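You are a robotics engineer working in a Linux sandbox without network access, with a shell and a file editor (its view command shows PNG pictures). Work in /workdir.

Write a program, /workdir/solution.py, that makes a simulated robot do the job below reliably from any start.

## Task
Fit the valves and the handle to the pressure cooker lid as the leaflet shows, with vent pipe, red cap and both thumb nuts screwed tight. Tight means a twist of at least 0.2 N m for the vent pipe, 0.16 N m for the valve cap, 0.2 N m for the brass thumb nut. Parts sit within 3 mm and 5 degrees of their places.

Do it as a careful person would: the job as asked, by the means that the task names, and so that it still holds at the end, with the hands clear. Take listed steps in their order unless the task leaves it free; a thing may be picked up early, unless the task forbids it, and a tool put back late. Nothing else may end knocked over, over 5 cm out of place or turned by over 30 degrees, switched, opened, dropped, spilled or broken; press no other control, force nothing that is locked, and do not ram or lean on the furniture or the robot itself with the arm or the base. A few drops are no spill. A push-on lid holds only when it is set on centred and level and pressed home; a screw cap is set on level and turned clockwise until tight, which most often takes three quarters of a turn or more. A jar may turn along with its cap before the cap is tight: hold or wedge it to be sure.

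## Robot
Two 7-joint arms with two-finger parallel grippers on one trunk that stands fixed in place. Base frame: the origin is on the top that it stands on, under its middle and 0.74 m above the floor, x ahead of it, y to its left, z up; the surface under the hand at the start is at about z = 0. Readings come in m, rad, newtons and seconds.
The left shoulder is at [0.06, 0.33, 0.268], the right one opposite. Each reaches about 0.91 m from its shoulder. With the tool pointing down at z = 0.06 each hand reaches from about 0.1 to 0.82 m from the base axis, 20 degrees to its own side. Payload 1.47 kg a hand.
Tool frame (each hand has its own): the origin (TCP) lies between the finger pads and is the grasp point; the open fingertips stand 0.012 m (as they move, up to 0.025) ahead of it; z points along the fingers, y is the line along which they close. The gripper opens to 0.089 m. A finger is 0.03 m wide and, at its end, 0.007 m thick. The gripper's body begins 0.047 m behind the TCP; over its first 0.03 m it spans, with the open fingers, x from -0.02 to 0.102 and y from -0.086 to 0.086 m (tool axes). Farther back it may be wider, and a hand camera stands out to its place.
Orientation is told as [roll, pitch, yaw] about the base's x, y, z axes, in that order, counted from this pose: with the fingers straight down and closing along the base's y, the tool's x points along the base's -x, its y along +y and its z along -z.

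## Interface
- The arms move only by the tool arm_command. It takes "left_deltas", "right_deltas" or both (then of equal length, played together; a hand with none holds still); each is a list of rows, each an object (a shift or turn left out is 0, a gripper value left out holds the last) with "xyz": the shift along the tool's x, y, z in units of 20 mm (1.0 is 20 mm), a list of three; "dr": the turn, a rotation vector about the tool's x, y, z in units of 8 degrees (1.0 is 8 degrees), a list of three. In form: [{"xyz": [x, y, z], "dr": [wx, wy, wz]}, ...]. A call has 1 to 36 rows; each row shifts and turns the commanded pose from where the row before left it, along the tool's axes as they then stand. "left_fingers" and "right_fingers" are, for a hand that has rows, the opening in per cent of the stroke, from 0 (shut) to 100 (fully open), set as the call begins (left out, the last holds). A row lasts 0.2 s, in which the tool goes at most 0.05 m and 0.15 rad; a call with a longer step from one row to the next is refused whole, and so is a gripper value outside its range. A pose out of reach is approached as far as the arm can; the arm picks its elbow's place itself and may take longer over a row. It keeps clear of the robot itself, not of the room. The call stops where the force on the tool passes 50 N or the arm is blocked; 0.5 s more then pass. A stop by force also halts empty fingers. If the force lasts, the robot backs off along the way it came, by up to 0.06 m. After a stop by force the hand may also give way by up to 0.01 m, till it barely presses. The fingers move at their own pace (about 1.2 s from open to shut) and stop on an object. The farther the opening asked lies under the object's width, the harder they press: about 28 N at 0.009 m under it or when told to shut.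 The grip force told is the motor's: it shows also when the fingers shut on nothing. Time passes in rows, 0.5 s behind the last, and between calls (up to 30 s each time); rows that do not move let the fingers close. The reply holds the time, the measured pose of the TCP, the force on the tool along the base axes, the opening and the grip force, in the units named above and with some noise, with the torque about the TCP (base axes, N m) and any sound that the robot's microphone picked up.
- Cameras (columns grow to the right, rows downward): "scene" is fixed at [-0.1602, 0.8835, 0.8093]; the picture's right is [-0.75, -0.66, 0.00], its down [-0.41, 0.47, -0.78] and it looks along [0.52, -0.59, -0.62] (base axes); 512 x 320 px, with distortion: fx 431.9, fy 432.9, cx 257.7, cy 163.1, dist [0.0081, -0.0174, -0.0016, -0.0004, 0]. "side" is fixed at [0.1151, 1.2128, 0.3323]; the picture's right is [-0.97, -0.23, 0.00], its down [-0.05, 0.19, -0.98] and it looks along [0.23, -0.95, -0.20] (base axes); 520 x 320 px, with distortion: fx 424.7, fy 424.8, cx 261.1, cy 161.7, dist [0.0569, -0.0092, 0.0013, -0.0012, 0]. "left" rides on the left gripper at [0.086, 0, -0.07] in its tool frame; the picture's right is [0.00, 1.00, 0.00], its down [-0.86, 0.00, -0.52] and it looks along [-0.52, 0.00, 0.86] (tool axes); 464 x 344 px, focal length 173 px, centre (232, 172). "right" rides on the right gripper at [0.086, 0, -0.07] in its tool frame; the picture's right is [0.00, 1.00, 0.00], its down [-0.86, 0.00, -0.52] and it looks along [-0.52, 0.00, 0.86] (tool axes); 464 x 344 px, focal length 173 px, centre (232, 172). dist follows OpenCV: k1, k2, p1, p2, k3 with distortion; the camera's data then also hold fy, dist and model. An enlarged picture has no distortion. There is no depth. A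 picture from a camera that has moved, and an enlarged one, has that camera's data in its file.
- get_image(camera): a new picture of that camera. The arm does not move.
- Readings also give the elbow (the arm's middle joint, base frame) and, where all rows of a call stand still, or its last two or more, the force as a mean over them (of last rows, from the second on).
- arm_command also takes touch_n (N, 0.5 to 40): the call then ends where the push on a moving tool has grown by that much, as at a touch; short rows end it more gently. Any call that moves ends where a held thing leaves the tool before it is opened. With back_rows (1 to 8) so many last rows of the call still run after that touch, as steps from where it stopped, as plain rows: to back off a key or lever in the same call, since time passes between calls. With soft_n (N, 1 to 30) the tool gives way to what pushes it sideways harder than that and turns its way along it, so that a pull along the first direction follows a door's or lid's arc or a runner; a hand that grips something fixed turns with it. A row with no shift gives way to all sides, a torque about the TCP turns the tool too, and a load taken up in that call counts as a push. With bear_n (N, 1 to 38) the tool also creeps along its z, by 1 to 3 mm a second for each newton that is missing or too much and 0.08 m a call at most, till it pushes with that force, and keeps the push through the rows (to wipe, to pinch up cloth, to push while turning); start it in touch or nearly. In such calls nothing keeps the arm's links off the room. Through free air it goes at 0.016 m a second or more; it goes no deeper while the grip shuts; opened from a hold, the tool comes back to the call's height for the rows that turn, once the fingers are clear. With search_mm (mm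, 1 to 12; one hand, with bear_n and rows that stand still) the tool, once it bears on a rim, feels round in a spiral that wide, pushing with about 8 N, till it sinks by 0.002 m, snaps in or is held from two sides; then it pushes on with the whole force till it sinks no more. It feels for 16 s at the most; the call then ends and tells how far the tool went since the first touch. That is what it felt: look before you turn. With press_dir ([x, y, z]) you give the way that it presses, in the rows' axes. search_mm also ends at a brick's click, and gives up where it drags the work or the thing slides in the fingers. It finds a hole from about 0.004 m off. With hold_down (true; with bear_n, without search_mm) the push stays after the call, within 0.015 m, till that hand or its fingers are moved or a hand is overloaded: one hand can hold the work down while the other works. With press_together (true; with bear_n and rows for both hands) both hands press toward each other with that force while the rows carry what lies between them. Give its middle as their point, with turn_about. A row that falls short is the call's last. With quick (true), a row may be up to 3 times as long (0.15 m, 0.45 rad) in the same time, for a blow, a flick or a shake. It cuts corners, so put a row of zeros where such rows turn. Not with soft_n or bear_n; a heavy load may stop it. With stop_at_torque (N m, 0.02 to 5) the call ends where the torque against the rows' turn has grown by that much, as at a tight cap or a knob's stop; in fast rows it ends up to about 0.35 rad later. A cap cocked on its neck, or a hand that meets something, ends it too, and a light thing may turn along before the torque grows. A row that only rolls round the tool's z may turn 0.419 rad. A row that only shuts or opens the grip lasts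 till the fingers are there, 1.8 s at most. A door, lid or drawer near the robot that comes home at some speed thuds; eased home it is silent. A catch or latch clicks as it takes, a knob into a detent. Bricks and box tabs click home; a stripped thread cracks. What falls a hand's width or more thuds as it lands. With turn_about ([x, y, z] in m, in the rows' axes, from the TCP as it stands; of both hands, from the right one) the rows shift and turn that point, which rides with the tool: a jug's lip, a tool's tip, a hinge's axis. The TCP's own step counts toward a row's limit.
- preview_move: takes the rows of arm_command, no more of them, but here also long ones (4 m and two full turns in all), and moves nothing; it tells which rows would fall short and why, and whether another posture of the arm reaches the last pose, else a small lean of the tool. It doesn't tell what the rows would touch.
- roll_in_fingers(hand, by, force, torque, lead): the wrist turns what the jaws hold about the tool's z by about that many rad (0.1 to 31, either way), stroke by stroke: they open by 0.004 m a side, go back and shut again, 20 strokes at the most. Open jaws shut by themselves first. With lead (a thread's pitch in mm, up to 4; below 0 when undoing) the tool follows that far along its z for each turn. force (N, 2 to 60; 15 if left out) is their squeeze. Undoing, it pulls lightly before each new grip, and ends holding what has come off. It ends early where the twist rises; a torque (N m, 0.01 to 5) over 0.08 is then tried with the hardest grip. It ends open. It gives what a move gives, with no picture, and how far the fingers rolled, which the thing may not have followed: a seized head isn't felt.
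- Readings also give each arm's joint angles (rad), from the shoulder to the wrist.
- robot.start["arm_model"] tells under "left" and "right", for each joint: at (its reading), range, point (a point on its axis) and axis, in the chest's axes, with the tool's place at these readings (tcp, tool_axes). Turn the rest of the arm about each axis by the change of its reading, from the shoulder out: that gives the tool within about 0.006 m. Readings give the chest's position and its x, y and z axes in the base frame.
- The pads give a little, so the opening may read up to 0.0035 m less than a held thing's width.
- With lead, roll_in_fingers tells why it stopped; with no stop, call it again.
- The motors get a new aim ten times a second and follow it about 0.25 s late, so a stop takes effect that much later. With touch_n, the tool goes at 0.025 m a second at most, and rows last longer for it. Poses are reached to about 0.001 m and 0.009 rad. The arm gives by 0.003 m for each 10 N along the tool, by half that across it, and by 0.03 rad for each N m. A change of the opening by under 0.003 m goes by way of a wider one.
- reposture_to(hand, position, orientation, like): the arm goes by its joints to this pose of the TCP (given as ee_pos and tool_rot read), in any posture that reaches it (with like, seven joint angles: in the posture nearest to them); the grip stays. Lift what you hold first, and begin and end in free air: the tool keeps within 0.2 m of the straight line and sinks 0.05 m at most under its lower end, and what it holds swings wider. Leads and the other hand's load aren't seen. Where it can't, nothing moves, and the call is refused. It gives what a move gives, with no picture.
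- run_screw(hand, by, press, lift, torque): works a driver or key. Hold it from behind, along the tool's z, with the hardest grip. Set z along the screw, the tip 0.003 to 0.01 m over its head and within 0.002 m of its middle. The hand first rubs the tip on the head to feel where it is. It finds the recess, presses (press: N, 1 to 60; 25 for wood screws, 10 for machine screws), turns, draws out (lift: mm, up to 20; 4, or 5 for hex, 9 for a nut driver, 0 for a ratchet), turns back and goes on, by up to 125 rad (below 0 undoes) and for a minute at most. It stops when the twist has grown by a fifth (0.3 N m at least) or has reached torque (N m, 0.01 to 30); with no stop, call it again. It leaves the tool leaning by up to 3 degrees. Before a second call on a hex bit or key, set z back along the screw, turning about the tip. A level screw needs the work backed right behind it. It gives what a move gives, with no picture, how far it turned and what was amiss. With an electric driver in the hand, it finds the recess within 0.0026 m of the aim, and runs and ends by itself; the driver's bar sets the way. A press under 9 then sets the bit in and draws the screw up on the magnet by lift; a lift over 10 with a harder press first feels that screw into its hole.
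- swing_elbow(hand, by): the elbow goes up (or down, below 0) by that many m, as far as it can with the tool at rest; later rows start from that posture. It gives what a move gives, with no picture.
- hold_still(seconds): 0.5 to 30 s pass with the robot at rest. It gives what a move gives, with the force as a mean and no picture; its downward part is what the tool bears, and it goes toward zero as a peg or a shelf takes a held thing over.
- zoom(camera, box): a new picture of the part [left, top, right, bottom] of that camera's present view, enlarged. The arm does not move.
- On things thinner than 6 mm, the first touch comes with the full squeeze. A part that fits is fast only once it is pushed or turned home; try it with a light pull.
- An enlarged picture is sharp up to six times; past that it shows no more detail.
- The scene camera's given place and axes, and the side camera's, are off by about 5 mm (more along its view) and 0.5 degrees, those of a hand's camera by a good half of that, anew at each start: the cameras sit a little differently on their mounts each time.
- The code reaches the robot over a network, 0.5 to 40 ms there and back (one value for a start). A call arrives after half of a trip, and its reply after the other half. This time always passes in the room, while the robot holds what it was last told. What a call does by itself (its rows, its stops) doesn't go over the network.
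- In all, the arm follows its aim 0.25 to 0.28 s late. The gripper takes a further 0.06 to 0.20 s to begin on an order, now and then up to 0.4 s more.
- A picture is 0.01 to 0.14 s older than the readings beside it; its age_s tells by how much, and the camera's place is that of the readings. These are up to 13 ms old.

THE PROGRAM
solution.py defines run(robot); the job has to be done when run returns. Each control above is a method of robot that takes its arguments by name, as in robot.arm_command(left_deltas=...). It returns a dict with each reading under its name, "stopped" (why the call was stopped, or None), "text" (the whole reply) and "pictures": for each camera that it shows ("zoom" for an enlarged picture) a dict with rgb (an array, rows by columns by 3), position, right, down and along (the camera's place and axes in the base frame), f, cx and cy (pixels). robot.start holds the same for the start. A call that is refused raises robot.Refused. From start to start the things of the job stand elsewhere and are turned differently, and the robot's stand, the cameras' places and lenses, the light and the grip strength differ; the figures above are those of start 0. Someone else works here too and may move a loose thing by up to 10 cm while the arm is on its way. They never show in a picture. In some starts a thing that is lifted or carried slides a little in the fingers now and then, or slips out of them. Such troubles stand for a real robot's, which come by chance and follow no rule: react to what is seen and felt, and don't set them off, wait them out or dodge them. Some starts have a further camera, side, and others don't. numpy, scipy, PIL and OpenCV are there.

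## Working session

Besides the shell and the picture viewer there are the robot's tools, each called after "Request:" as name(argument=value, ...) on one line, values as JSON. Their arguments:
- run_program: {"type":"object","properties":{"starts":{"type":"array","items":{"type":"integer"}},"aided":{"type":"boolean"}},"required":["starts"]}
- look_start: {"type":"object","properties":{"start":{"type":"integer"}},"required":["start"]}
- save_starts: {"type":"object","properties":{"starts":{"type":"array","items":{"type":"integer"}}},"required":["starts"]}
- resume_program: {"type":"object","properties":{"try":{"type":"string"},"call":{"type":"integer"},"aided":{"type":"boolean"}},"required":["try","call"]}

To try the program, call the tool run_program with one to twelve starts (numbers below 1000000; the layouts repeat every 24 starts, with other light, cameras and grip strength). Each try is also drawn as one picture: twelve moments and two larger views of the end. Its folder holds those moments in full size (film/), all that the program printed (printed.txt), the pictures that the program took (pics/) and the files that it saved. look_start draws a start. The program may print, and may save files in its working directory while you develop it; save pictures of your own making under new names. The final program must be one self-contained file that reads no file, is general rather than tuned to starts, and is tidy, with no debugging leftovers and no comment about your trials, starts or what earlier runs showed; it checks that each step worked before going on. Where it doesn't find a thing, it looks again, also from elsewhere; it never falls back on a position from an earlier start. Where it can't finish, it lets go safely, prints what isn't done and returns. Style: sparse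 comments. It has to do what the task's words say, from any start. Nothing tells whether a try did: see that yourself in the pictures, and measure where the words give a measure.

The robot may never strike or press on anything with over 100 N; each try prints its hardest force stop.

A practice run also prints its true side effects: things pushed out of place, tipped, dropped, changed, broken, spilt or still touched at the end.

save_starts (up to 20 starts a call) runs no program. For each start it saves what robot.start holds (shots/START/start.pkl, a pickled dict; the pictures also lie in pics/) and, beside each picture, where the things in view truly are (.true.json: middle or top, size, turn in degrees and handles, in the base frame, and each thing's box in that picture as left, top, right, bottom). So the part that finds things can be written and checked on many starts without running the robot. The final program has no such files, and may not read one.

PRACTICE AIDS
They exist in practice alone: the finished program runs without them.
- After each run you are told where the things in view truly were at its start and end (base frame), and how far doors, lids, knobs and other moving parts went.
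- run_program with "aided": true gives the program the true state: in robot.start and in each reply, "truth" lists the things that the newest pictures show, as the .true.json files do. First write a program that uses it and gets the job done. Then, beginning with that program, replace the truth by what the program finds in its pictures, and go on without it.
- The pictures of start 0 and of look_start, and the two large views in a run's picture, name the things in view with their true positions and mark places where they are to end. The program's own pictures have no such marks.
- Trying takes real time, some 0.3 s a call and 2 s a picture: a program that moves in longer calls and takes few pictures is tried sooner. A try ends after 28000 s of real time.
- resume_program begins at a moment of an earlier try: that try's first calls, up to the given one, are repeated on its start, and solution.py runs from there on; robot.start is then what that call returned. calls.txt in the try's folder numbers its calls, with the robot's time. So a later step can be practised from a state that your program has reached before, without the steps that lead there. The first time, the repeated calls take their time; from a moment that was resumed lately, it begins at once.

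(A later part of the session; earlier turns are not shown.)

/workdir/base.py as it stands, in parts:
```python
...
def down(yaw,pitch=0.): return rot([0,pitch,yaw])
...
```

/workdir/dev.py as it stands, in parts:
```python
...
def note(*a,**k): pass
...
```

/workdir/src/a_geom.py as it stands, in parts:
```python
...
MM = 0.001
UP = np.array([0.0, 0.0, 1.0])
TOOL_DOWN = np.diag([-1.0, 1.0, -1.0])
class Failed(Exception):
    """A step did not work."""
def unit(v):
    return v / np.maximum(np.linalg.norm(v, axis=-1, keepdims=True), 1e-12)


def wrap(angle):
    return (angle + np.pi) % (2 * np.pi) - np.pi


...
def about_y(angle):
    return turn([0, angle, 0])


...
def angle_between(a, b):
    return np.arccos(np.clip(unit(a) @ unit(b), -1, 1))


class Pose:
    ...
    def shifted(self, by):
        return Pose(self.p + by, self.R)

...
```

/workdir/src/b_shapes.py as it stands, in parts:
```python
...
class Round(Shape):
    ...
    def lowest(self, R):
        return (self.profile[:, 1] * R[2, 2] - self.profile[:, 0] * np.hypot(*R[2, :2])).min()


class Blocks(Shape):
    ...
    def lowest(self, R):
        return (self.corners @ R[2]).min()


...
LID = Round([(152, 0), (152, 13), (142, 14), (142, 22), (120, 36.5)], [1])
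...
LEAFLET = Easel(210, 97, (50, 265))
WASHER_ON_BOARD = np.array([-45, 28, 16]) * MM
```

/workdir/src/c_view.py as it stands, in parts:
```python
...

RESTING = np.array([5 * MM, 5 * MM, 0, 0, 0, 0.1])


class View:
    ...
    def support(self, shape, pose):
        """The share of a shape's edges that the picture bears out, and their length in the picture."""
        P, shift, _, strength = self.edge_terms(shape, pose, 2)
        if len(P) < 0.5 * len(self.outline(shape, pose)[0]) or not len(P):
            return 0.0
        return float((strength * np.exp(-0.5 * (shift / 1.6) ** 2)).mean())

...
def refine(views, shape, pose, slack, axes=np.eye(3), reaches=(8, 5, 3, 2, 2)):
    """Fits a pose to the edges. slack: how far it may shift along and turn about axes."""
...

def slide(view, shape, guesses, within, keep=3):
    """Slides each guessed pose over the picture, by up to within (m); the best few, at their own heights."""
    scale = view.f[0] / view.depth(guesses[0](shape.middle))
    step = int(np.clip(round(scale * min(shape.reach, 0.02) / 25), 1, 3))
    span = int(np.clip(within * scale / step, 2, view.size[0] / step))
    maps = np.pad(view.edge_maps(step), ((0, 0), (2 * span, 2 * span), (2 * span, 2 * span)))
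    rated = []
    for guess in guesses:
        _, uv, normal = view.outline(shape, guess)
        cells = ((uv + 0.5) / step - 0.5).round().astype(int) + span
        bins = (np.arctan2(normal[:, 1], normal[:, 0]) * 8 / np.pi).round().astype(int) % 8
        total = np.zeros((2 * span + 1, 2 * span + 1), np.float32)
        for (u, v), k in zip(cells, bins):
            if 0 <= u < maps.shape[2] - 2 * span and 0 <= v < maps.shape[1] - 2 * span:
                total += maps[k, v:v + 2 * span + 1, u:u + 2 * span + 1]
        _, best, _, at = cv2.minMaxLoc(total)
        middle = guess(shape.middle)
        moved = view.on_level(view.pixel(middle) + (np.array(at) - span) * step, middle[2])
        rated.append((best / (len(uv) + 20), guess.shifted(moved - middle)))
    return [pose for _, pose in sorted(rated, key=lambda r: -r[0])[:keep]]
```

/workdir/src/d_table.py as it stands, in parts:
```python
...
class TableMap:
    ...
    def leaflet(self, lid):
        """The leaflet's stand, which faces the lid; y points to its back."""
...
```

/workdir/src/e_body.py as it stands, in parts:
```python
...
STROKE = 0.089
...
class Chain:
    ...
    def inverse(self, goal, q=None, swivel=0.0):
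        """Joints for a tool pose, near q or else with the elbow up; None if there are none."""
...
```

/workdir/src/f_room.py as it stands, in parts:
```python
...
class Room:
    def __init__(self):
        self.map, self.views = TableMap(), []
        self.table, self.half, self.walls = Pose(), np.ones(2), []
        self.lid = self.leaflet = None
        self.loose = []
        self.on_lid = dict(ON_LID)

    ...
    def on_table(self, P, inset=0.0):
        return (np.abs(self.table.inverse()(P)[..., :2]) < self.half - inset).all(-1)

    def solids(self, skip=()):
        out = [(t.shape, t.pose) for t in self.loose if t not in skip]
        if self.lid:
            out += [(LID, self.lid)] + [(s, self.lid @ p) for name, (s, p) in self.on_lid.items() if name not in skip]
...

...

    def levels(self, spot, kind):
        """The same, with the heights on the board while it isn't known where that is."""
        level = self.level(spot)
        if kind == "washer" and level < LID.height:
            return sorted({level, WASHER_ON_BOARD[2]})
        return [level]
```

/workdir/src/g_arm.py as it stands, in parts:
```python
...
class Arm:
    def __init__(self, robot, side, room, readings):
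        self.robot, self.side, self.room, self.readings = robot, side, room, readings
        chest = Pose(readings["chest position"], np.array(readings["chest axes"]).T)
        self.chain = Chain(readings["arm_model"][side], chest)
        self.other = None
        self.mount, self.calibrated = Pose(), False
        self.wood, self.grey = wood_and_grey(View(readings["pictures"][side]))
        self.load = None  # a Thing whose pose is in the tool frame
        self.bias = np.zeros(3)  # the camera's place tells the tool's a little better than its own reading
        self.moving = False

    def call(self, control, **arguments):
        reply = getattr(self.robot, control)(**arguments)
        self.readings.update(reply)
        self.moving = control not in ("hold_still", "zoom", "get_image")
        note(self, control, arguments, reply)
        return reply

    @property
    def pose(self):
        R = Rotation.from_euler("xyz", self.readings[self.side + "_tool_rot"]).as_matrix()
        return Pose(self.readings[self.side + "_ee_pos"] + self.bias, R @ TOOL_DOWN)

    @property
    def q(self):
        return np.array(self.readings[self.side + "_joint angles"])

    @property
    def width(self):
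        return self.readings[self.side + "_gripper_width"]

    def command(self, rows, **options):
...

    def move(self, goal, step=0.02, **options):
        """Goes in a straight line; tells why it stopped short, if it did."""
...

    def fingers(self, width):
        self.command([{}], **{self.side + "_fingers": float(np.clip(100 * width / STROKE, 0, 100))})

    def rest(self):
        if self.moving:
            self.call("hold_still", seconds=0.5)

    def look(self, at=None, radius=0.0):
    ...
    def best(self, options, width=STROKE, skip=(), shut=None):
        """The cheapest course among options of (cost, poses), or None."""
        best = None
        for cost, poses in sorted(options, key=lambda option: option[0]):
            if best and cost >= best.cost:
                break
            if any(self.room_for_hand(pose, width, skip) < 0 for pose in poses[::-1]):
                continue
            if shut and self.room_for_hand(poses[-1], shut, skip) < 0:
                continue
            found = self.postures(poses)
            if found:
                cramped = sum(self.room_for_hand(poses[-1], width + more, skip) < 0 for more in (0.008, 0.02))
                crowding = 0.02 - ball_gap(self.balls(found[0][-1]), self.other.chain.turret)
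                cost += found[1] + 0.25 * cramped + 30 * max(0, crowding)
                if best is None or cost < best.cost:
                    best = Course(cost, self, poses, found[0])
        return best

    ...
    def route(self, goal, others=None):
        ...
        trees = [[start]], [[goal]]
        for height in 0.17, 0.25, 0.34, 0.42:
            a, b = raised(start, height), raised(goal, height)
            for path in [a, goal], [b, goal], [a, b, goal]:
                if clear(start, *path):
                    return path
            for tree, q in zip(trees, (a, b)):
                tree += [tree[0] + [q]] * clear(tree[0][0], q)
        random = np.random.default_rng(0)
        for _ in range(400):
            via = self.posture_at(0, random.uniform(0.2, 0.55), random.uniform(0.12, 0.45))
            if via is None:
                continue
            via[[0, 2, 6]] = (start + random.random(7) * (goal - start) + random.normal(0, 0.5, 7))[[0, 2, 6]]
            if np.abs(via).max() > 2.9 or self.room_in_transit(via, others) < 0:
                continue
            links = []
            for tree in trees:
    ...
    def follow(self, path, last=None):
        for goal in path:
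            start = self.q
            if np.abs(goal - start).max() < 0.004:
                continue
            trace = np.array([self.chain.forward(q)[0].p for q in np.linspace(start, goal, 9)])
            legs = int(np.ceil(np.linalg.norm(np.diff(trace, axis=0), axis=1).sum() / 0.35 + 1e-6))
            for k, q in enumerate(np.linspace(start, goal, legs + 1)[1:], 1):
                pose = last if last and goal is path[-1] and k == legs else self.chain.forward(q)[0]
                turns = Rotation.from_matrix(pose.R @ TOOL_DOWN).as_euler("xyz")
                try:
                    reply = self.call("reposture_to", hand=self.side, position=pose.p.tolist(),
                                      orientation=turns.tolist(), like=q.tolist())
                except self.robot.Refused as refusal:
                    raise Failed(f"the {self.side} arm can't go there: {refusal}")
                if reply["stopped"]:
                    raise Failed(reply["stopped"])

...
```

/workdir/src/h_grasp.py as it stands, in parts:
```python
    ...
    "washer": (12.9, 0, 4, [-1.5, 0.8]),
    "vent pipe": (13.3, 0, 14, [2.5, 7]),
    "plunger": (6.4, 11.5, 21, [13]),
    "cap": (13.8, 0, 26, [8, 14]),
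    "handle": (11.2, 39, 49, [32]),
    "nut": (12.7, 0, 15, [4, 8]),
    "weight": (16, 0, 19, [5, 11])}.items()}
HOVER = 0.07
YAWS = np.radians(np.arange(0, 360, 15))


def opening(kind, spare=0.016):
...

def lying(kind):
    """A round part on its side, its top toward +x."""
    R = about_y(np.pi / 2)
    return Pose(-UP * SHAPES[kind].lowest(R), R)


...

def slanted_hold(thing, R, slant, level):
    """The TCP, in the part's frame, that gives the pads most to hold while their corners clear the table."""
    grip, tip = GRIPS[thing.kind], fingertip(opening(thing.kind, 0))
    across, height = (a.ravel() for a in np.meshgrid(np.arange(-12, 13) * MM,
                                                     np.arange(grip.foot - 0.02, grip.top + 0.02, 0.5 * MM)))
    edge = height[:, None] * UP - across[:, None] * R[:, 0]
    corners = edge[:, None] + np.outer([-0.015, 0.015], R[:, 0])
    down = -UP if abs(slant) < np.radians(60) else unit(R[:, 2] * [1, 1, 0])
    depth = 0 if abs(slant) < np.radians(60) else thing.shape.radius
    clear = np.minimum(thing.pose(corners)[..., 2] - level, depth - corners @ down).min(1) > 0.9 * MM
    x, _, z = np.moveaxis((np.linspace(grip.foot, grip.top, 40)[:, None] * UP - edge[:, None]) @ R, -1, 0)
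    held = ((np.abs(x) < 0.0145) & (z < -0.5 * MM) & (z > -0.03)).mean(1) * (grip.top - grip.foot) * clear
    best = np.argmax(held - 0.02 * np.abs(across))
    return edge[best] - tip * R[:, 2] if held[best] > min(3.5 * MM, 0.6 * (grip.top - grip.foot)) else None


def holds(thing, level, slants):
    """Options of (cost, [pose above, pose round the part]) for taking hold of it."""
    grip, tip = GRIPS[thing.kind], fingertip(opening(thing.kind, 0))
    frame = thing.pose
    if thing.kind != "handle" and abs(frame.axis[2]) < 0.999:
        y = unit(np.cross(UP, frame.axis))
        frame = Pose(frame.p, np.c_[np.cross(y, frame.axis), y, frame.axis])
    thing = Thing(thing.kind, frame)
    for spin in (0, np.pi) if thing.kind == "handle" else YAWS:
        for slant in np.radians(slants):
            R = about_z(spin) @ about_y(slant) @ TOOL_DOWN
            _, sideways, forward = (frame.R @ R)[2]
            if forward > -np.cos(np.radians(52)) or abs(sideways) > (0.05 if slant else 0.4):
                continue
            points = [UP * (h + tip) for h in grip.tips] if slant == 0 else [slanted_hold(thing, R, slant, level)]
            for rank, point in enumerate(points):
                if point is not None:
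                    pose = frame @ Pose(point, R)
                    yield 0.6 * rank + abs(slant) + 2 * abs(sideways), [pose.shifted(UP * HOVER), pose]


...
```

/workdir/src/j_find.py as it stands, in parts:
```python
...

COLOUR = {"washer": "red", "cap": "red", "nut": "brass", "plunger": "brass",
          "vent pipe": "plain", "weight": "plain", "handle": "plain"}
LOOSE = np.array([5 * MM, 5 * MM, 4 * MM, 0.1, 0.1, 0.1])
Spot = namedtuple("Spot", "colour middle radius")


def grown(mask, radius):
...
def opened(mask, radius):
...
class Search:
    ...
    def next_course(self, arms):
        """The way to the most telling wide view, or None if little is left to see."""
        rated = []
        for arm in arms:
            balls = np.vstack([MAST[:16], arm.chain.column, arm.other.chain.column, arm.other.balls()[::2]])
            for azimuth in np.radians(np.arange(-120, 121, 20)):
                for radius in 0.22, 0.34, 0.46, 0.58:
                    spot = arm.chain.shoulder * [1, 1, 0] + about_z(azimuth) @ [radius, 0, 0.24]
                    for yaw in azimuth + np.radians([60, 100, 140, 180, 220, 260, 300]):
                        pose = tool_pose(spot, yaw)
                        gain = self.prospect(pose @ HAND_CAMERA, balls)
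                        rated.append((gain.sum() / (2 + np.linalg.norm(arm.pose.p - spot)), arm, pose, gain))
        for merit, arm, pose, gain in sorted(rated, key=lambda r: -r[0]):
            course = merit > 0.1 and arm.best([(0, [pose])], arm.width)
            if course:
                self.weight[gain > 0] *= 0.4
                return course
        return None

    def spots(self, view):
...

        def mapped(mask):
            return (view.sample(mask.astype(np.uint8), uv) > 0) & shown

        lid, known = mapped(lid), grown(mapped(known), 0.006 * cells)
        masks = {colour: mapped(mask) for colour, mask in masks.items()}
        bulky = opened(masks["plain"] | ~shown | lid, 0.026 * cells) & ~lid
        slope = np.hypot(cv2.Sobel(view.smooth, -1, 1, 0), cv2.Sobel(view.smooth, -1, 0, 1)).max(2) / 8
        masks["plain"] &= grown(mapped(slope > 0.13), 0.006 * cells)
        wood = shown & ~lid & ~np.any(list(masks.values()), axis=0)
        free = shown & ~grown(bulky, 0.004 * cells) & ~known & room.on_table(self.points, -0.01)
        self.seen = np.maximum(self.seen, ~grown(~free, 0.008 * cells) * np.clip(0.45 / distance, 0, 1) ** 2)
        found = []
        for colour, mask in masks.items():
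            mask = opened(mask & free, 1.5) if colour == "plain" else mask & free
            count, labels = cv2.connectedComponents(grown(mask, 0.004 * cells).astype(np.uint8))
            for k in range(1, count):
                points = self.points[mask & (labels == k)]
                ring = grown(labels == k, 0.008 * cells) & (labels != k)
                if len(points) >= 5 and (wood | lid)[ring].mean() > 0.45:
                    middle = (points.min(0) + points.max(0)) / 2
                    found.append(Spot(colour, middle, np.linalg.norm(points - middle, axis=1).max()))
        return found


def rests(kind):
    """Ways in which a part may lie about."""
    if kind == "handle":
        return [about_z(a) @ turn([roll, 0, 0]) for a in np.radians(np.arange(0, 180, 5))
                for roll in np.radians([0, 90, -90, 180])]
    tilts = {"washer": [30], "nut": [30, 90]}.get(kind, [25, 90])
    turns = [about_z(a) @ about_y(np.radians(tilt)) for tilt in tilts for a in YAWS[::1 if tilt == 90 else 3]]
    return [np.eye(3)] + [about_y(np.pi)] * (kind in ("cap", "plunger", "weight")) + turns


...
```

```bash
cd /workdir; python3 - <<'E'
s=open('src/j_find.py').read()
s=s.replace('''COLOUR = {"washer": "red", "cap": "red", "nut": "brass", "plunger": "brass",
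          "vent pipe": "plain", "weight": "plain", "handle": "plain"}
LOOSE = np.array([5 * MM, 5 * MM, 4 * MM, 0.1, 0.1, 0.1])
Spot = namedtuple("Spot", "colour middle radius")
''','''# colour, the parts that have it, the gap within one spot, and the least and greatest radius of a spot
LOOKS = [("red", {"washer", "cap"}, 0.008, 0, 0.05), ("brass", {"nut", "plunger"}, 0.008, 0, 0.05),
         ("plain", {"handle"}, 0.04, 0.035, 0.2), ("plain", {"vent pipe", "weight"}, 0.008, 0, 0.05)]
COLOUR = {kind: colour for colour, kinds, *_ in LOOKS for kind in kinds}
Spot = namedtuple("Spot", "kinds middle radius")
''')
s=s.replace("grown(mapped(slope > 0.13), 0.006 * cells)","grown(mapped(slope > 0.13), 0.01 * cells)")
a=s.index('        found = []\n        for colour, mask'); b=s.index('def rests(')
s=s[:a]+'''        found = []
        for colour, kinds, gap, least, most in LOOKS:
            mask = opened(masks[colour] & free, 1.5) if colour == "plain" else masks[colour] & free
            count, labels = cv2.connectedComponents(grown(mask, gap / 2 * cells).astype(np.uint8))
            for k in range(1, count):
                points = self.points[mask & (labels == k)]
                ring = grown(labels == k, 0.008 * cells) & (labels != k)
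                middle = (points.min(0) + points.max(0)) / 2
                radius = np.linalg.norm(points - middle, axis=1).max()
                if len(points) >= 5 and least < radius < most and (wood | lid)[ring].mean() > 0.45:
                    found.append(Spot(kinds, middle, radius))
        return found


'''+s[b:]
s=s.replace('''            for azimuth in np.radians(np.arange(-120, 121, 20)):
''','''            for azimuth in np.radians(np.arange(-120, 121, 20) + 20 * arm.whim()):
''')
open('src/j_find.py','w').write(s)

s=open('src/c_view.py').read()
s=s.replace('''RESTING = np.array([5 * MM, 5 * MM, 0, 0, 0, 0.1])
''','''RESTING = np.array([5 * MM, 5 * MM, 0, 0, 0, 0.1])
LOOSE = np.array([5 * MM, 5 * MM, 4 * MM, 0.1, 0.1, 0.1])
''')
s=s.replace('''def slide(view''','''def triangulate(views, shape, pose, within):
    """The same from several views, at any height and tilt."""
    for distance in within, 4 * MM:
        middle = pose(shape.middle)
        rays = [unit(slide(view, shape, [pose], distance, 1)[0](shape.middle) - view.pose.p) for view in views]
        across = [np.eye(3) - np.outer(ray, ray) for ray in rays]
        pose = pose.shifted(np.linalg.solve(sum(across) + 0.002 * np.eye(3),
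                                            sum(a @ (view.pose.p - middle) for a, view in zip(across, views))))
    pose = refine(views, shape, pose, LOOSE, reaches=(12, 8, 5, 3, 2, 2))
    return pose, min(view.support(shape, pose) for view in views)


def slide(view''')
open('src/c_view.py','w').write(s)

s=open('src/g_arm.py').read()
s=s.replace('''        self.moving = False

    def call(self, control, **arguments):
        reply = getattr(self.robot, control)(**arguments)
        self.readings.update(reply)
        self.moving = control not in ("hold_still", "zoom", "get_image")
        note(self, control, arguments, reply)
        return reply
''','''        self.moving = False
        self.setbacks, self.random = 0, np.random.default_rng(len(side))

    def whim(self):
        """Chance in a choice, so that what has just failed is tried in another way."""
        return min(1, self.setbacks / 3) * self.random.random()

    def call(self, control, **arguments):
        try:
            reply = getattr(self.robot, control)(**arguments)
        except self.robot.Refused as refusal:
            raise Failed(f"refused: {refusal}")
        self.readings.update(reply)
        self.moving = control not in ("hold_still", "zoom", "get_image")
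        note(self, control, arguments, reply)
        for arm in self, self.other:
            if arm.load and arm.width < opening(arm.load.kind, -0.005):
                lost, arm.load = arm.load, None
                self.room.last_seen[lost.kind] = arm.pose(lost.middle)
                raise Failed(f"the {lost.kind} is no longer in the fingers")
        return reply
''')
s=s.replace('''        best = None
        for cost, poses in sorted(options, key=lambda option: option[0]):
''','''        best = None
        for cost, poses in sorted(((cost + self.whim(), poses) for cost, poses in options), key=lambda o: o[0]):
''')
s=s.replace('''        random = np.random.default_rng(0)
''','''        random = self.random
''')
s=s.replace('''                try:
                    reply = self.call("reposture_to", hand=self.side, position=pose.p.tolist(),
                                      orientation=turns.tolist(), like=q.tolist())
                except self.robot.Refused as refusal:
                    raise Failed(f"the {self.side} arm can't go there: {refusal}")
''','''                reply = self.call("reposture_to", hand=self.side, position=pose.p.tolist(),
                                  orientation=turns.tolist(), like=q.tolist())
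''')
s=s.replace('''    def fingers(self, width):
        self.command([{}], **{self.side + "_fingers": float(np.clip(100 * width / STROKE, 0, 100))})
''','''    def fingers(self, width):
        if abs(width - self.width) > 0.003:
            self.command([{}], **{self.side + "_fingers": float(np.clip(100 * width / STROKE, 0, 100))})

    def lift(self, by=0.07):
        self.move(self.pose.shifted(UP * by))
''')
open('src/g_arm.py','w').write(s)

s=open('src/f_room.py').read()
s=s.replace('''        self.loose = []
''','''        self.loose, self.last_seen = [], {}
''')
s=s[:s.index('    def levels(self')]+'''    def levels(self, spot, kind):
        level = self.level(spot)
        return sorted({level, WASHER_ON_BOARD[2]}) if kind == "washer" and level < LID.height else [level]

    def forget(self, thing):
        self.loose.remove(thing)
        self.last_seen[thing.kind] = thing.middle

    def free_spots(self, near, reach, skip=()):
        """Places on the table with room round them, beginning with those near a point."""
        x, y = np.meshgrid(np.arange(0.1, 0.8, 0.02), np.arange(-0.8, 0.8, 0.02))
        spots = np.c_[x.ravel(), y.ravel(), np.zeros(x.size)]
        gap = np.min([shape.distance(pose.inverse()(spots + 0.004 * UP)) for shape, pose in self.solids(skip)], axis=0)
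        bases = cdist(spots, [[0.06, 0.33, 0], [0.06, -0.33, 0]]).min(1)
        free = (self.on_table(spots, reach + 0.07) & (gap > reach + 0.03) & (bases > reach + 0.17) & (bases < 0.62)
                & (LEAFLET.distance(self.leaflet.inverse()(spots)) > reach + 0.06))
        cost = np.linalg.norm((spots - near)[:, :2], axis=1) + 3 * np.maximum(0, reach + 0.07 - gap)
        picked = []
        for spot in spots[free][np.argsort(cost[free])]:
            if all(np.linalg.norm(spot - other) > 0.07 for other in picked):
                picked.append(spot)
        return picked
'''
open('src/f_room.py','w').write(s)

s=open('src/h_grasp.py').read()
s=s.replace('"vent pipe": (13.3, 0, 14, [2.5, 7])','"vent pipe": (13.3, 0, 14, [4, 8])')
s=s.replace('"handle": (11.2, 39','"handle": (13, 39').replace('"nut": (12.7, 0, 15, [4, 8])','"nut": (12.7, 0, 15, [5, 9])')
a=s.index('def lying('); b=s.index('def slanted_hold(')
s=s[:a]+'''def stance(pose):
    """0 for a part that stands, 1 for one that lies and 2 for one that is upside down."""
    return round(angle_between(pose.axis, UP) / (np.pi / 2))


def resting(load, wanted):
    """The pose on the table, in that stance, for which the fingers close along a level line; None if too steep."""
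    axis = load.pose.axis
    lean = wrap(np.arctan2(-axis[0], -axis[2]))
    lean -= np.sign(lean or 1) * wanted * np.pi / 2
    if abs(lean) > STEEPEST:
        return None
    R = about_y(-lean) @ TOOL_DOWN @ load.pose.R
    return Pose(-R @ load.shape.middle * [1, 1, 0] - UP * load.shape.lowest(R), R)


'''+s[b:]
s=s.replace('''HOVER = 0.07
''','''HOVER = 0.07
STEEPEST = np.radians(53)
SLANTS = [0], [40, -40, 50, -50], [130, -130, 140, -140], [180]  # from the part's axis; each rights it by one stance
''')
s=s.replace("-np.cos(np.radians(52))","-np.cos(STEEPEST)")
open('src/h_grasp.py','w').write(s)
E
sed -n '/def slanted_hold/,$p' src/h_grasp.py
```

```text
def slanted_hold(thing, R, slant, level):
    """The TCP, in the part's frame, that gives the pads most to hold while their corners clear the table."""
    grip, tip = GRIPS[thing.kind], fingertip(opening(thing.kind, 0))
    across, height = (a.ravel() for a in np.meshgrid(np.arange(-12, 13) * MM,
                                                     np.arange(grip.foot - 0.02, grip.top + 0.02, 0.5 * MM)))
    edge = height[:, None] * UP - across[:, None] * R[:, 0]
    corners = edge[:, None] + np.outer([-0.015, 0.015], R[:, 0])
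    down = -UP if abs(slant) < np.radians(60) else unit(R[:, 2] * [1, 1, 0])
    depth = 0 if abs(slant) < np.radians(60) else thing.shape.radius
    clear = np.minimum(thing.pose(corners)[..., 2] - level, depth - corners @ down).min(1) > 0.9 * MM
    x, _, z = np.moveaxis((np.linspace(grip.foot, grip.top, 40)[:, None] * UP - edge[:, None]) @ R, -1, 0)
    held = ((np.abs(x) < 0.0145) & (z < -0.5 * MM) & (z > -0.03)).mean(1) * (grip.top - grip.foot) * clear
    best = np.argmax(held - 0.02 * np.abs(across))
    return edge[best] - tip * R[:, 2] if held[best] > min(3.5 * MM, 0.6 * (grip.top - grip.foot)) else None


def holds(thing, level, slants):
    """Options of (cost, [pose above, pose round the part]) for taking hold of it."""
    grip, tip = GRIPS[thing.kind], fingertip(opening(thing.kind, 0))
    frame = thing.pose
    if thing.kind != "handle" and abs(frame.axis[2]) < 0.999:
        y = unit(np.cross(UP, frame.axis))
        frame = Pose(frame.p, np.c_[np.cross(y, frame.axis), y, frame.axis])
    thing = Thing(thing.kind, frame)
    for spin in (0, np.pi) if thing.kind == "handle" else YAWS:
        for slant in np.radians(slants):
            R = about_z(spin) @ about_y(slant) @ TOOL_DOWN
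            _, sideways, forward = (frame.R @ R)[2]
            if forward > -np.cos(STEEPEST) or abs(sideways) > (0.05 if slant else 0.4):
                continue
            points = [UP * (h + tip) for h in grip.tips] if slant == 0 else [slanted_hold(thing, R, slant, level)]
            for rank, point in enumerate(points):
                if point is not None:
                    pose = frame @ Pose(point, R)
                    yield 0.6 * rank + abs(slant) + 2 * abs(sideways), [pose.shifted(UP * HOVER), pose]


def placings(load, rest, yaws=YAWS, above=HOVER):
    """Options for bringing what is held to the pose rest, turned about the upright by any of yaws."""
    for yaw in yaws:
        pose = Pose(rest.p, about_z(yaw) @ rest.R) @ load.pose.inverse()
        yield 0, [pose.shifted(UP * above), pose]
```

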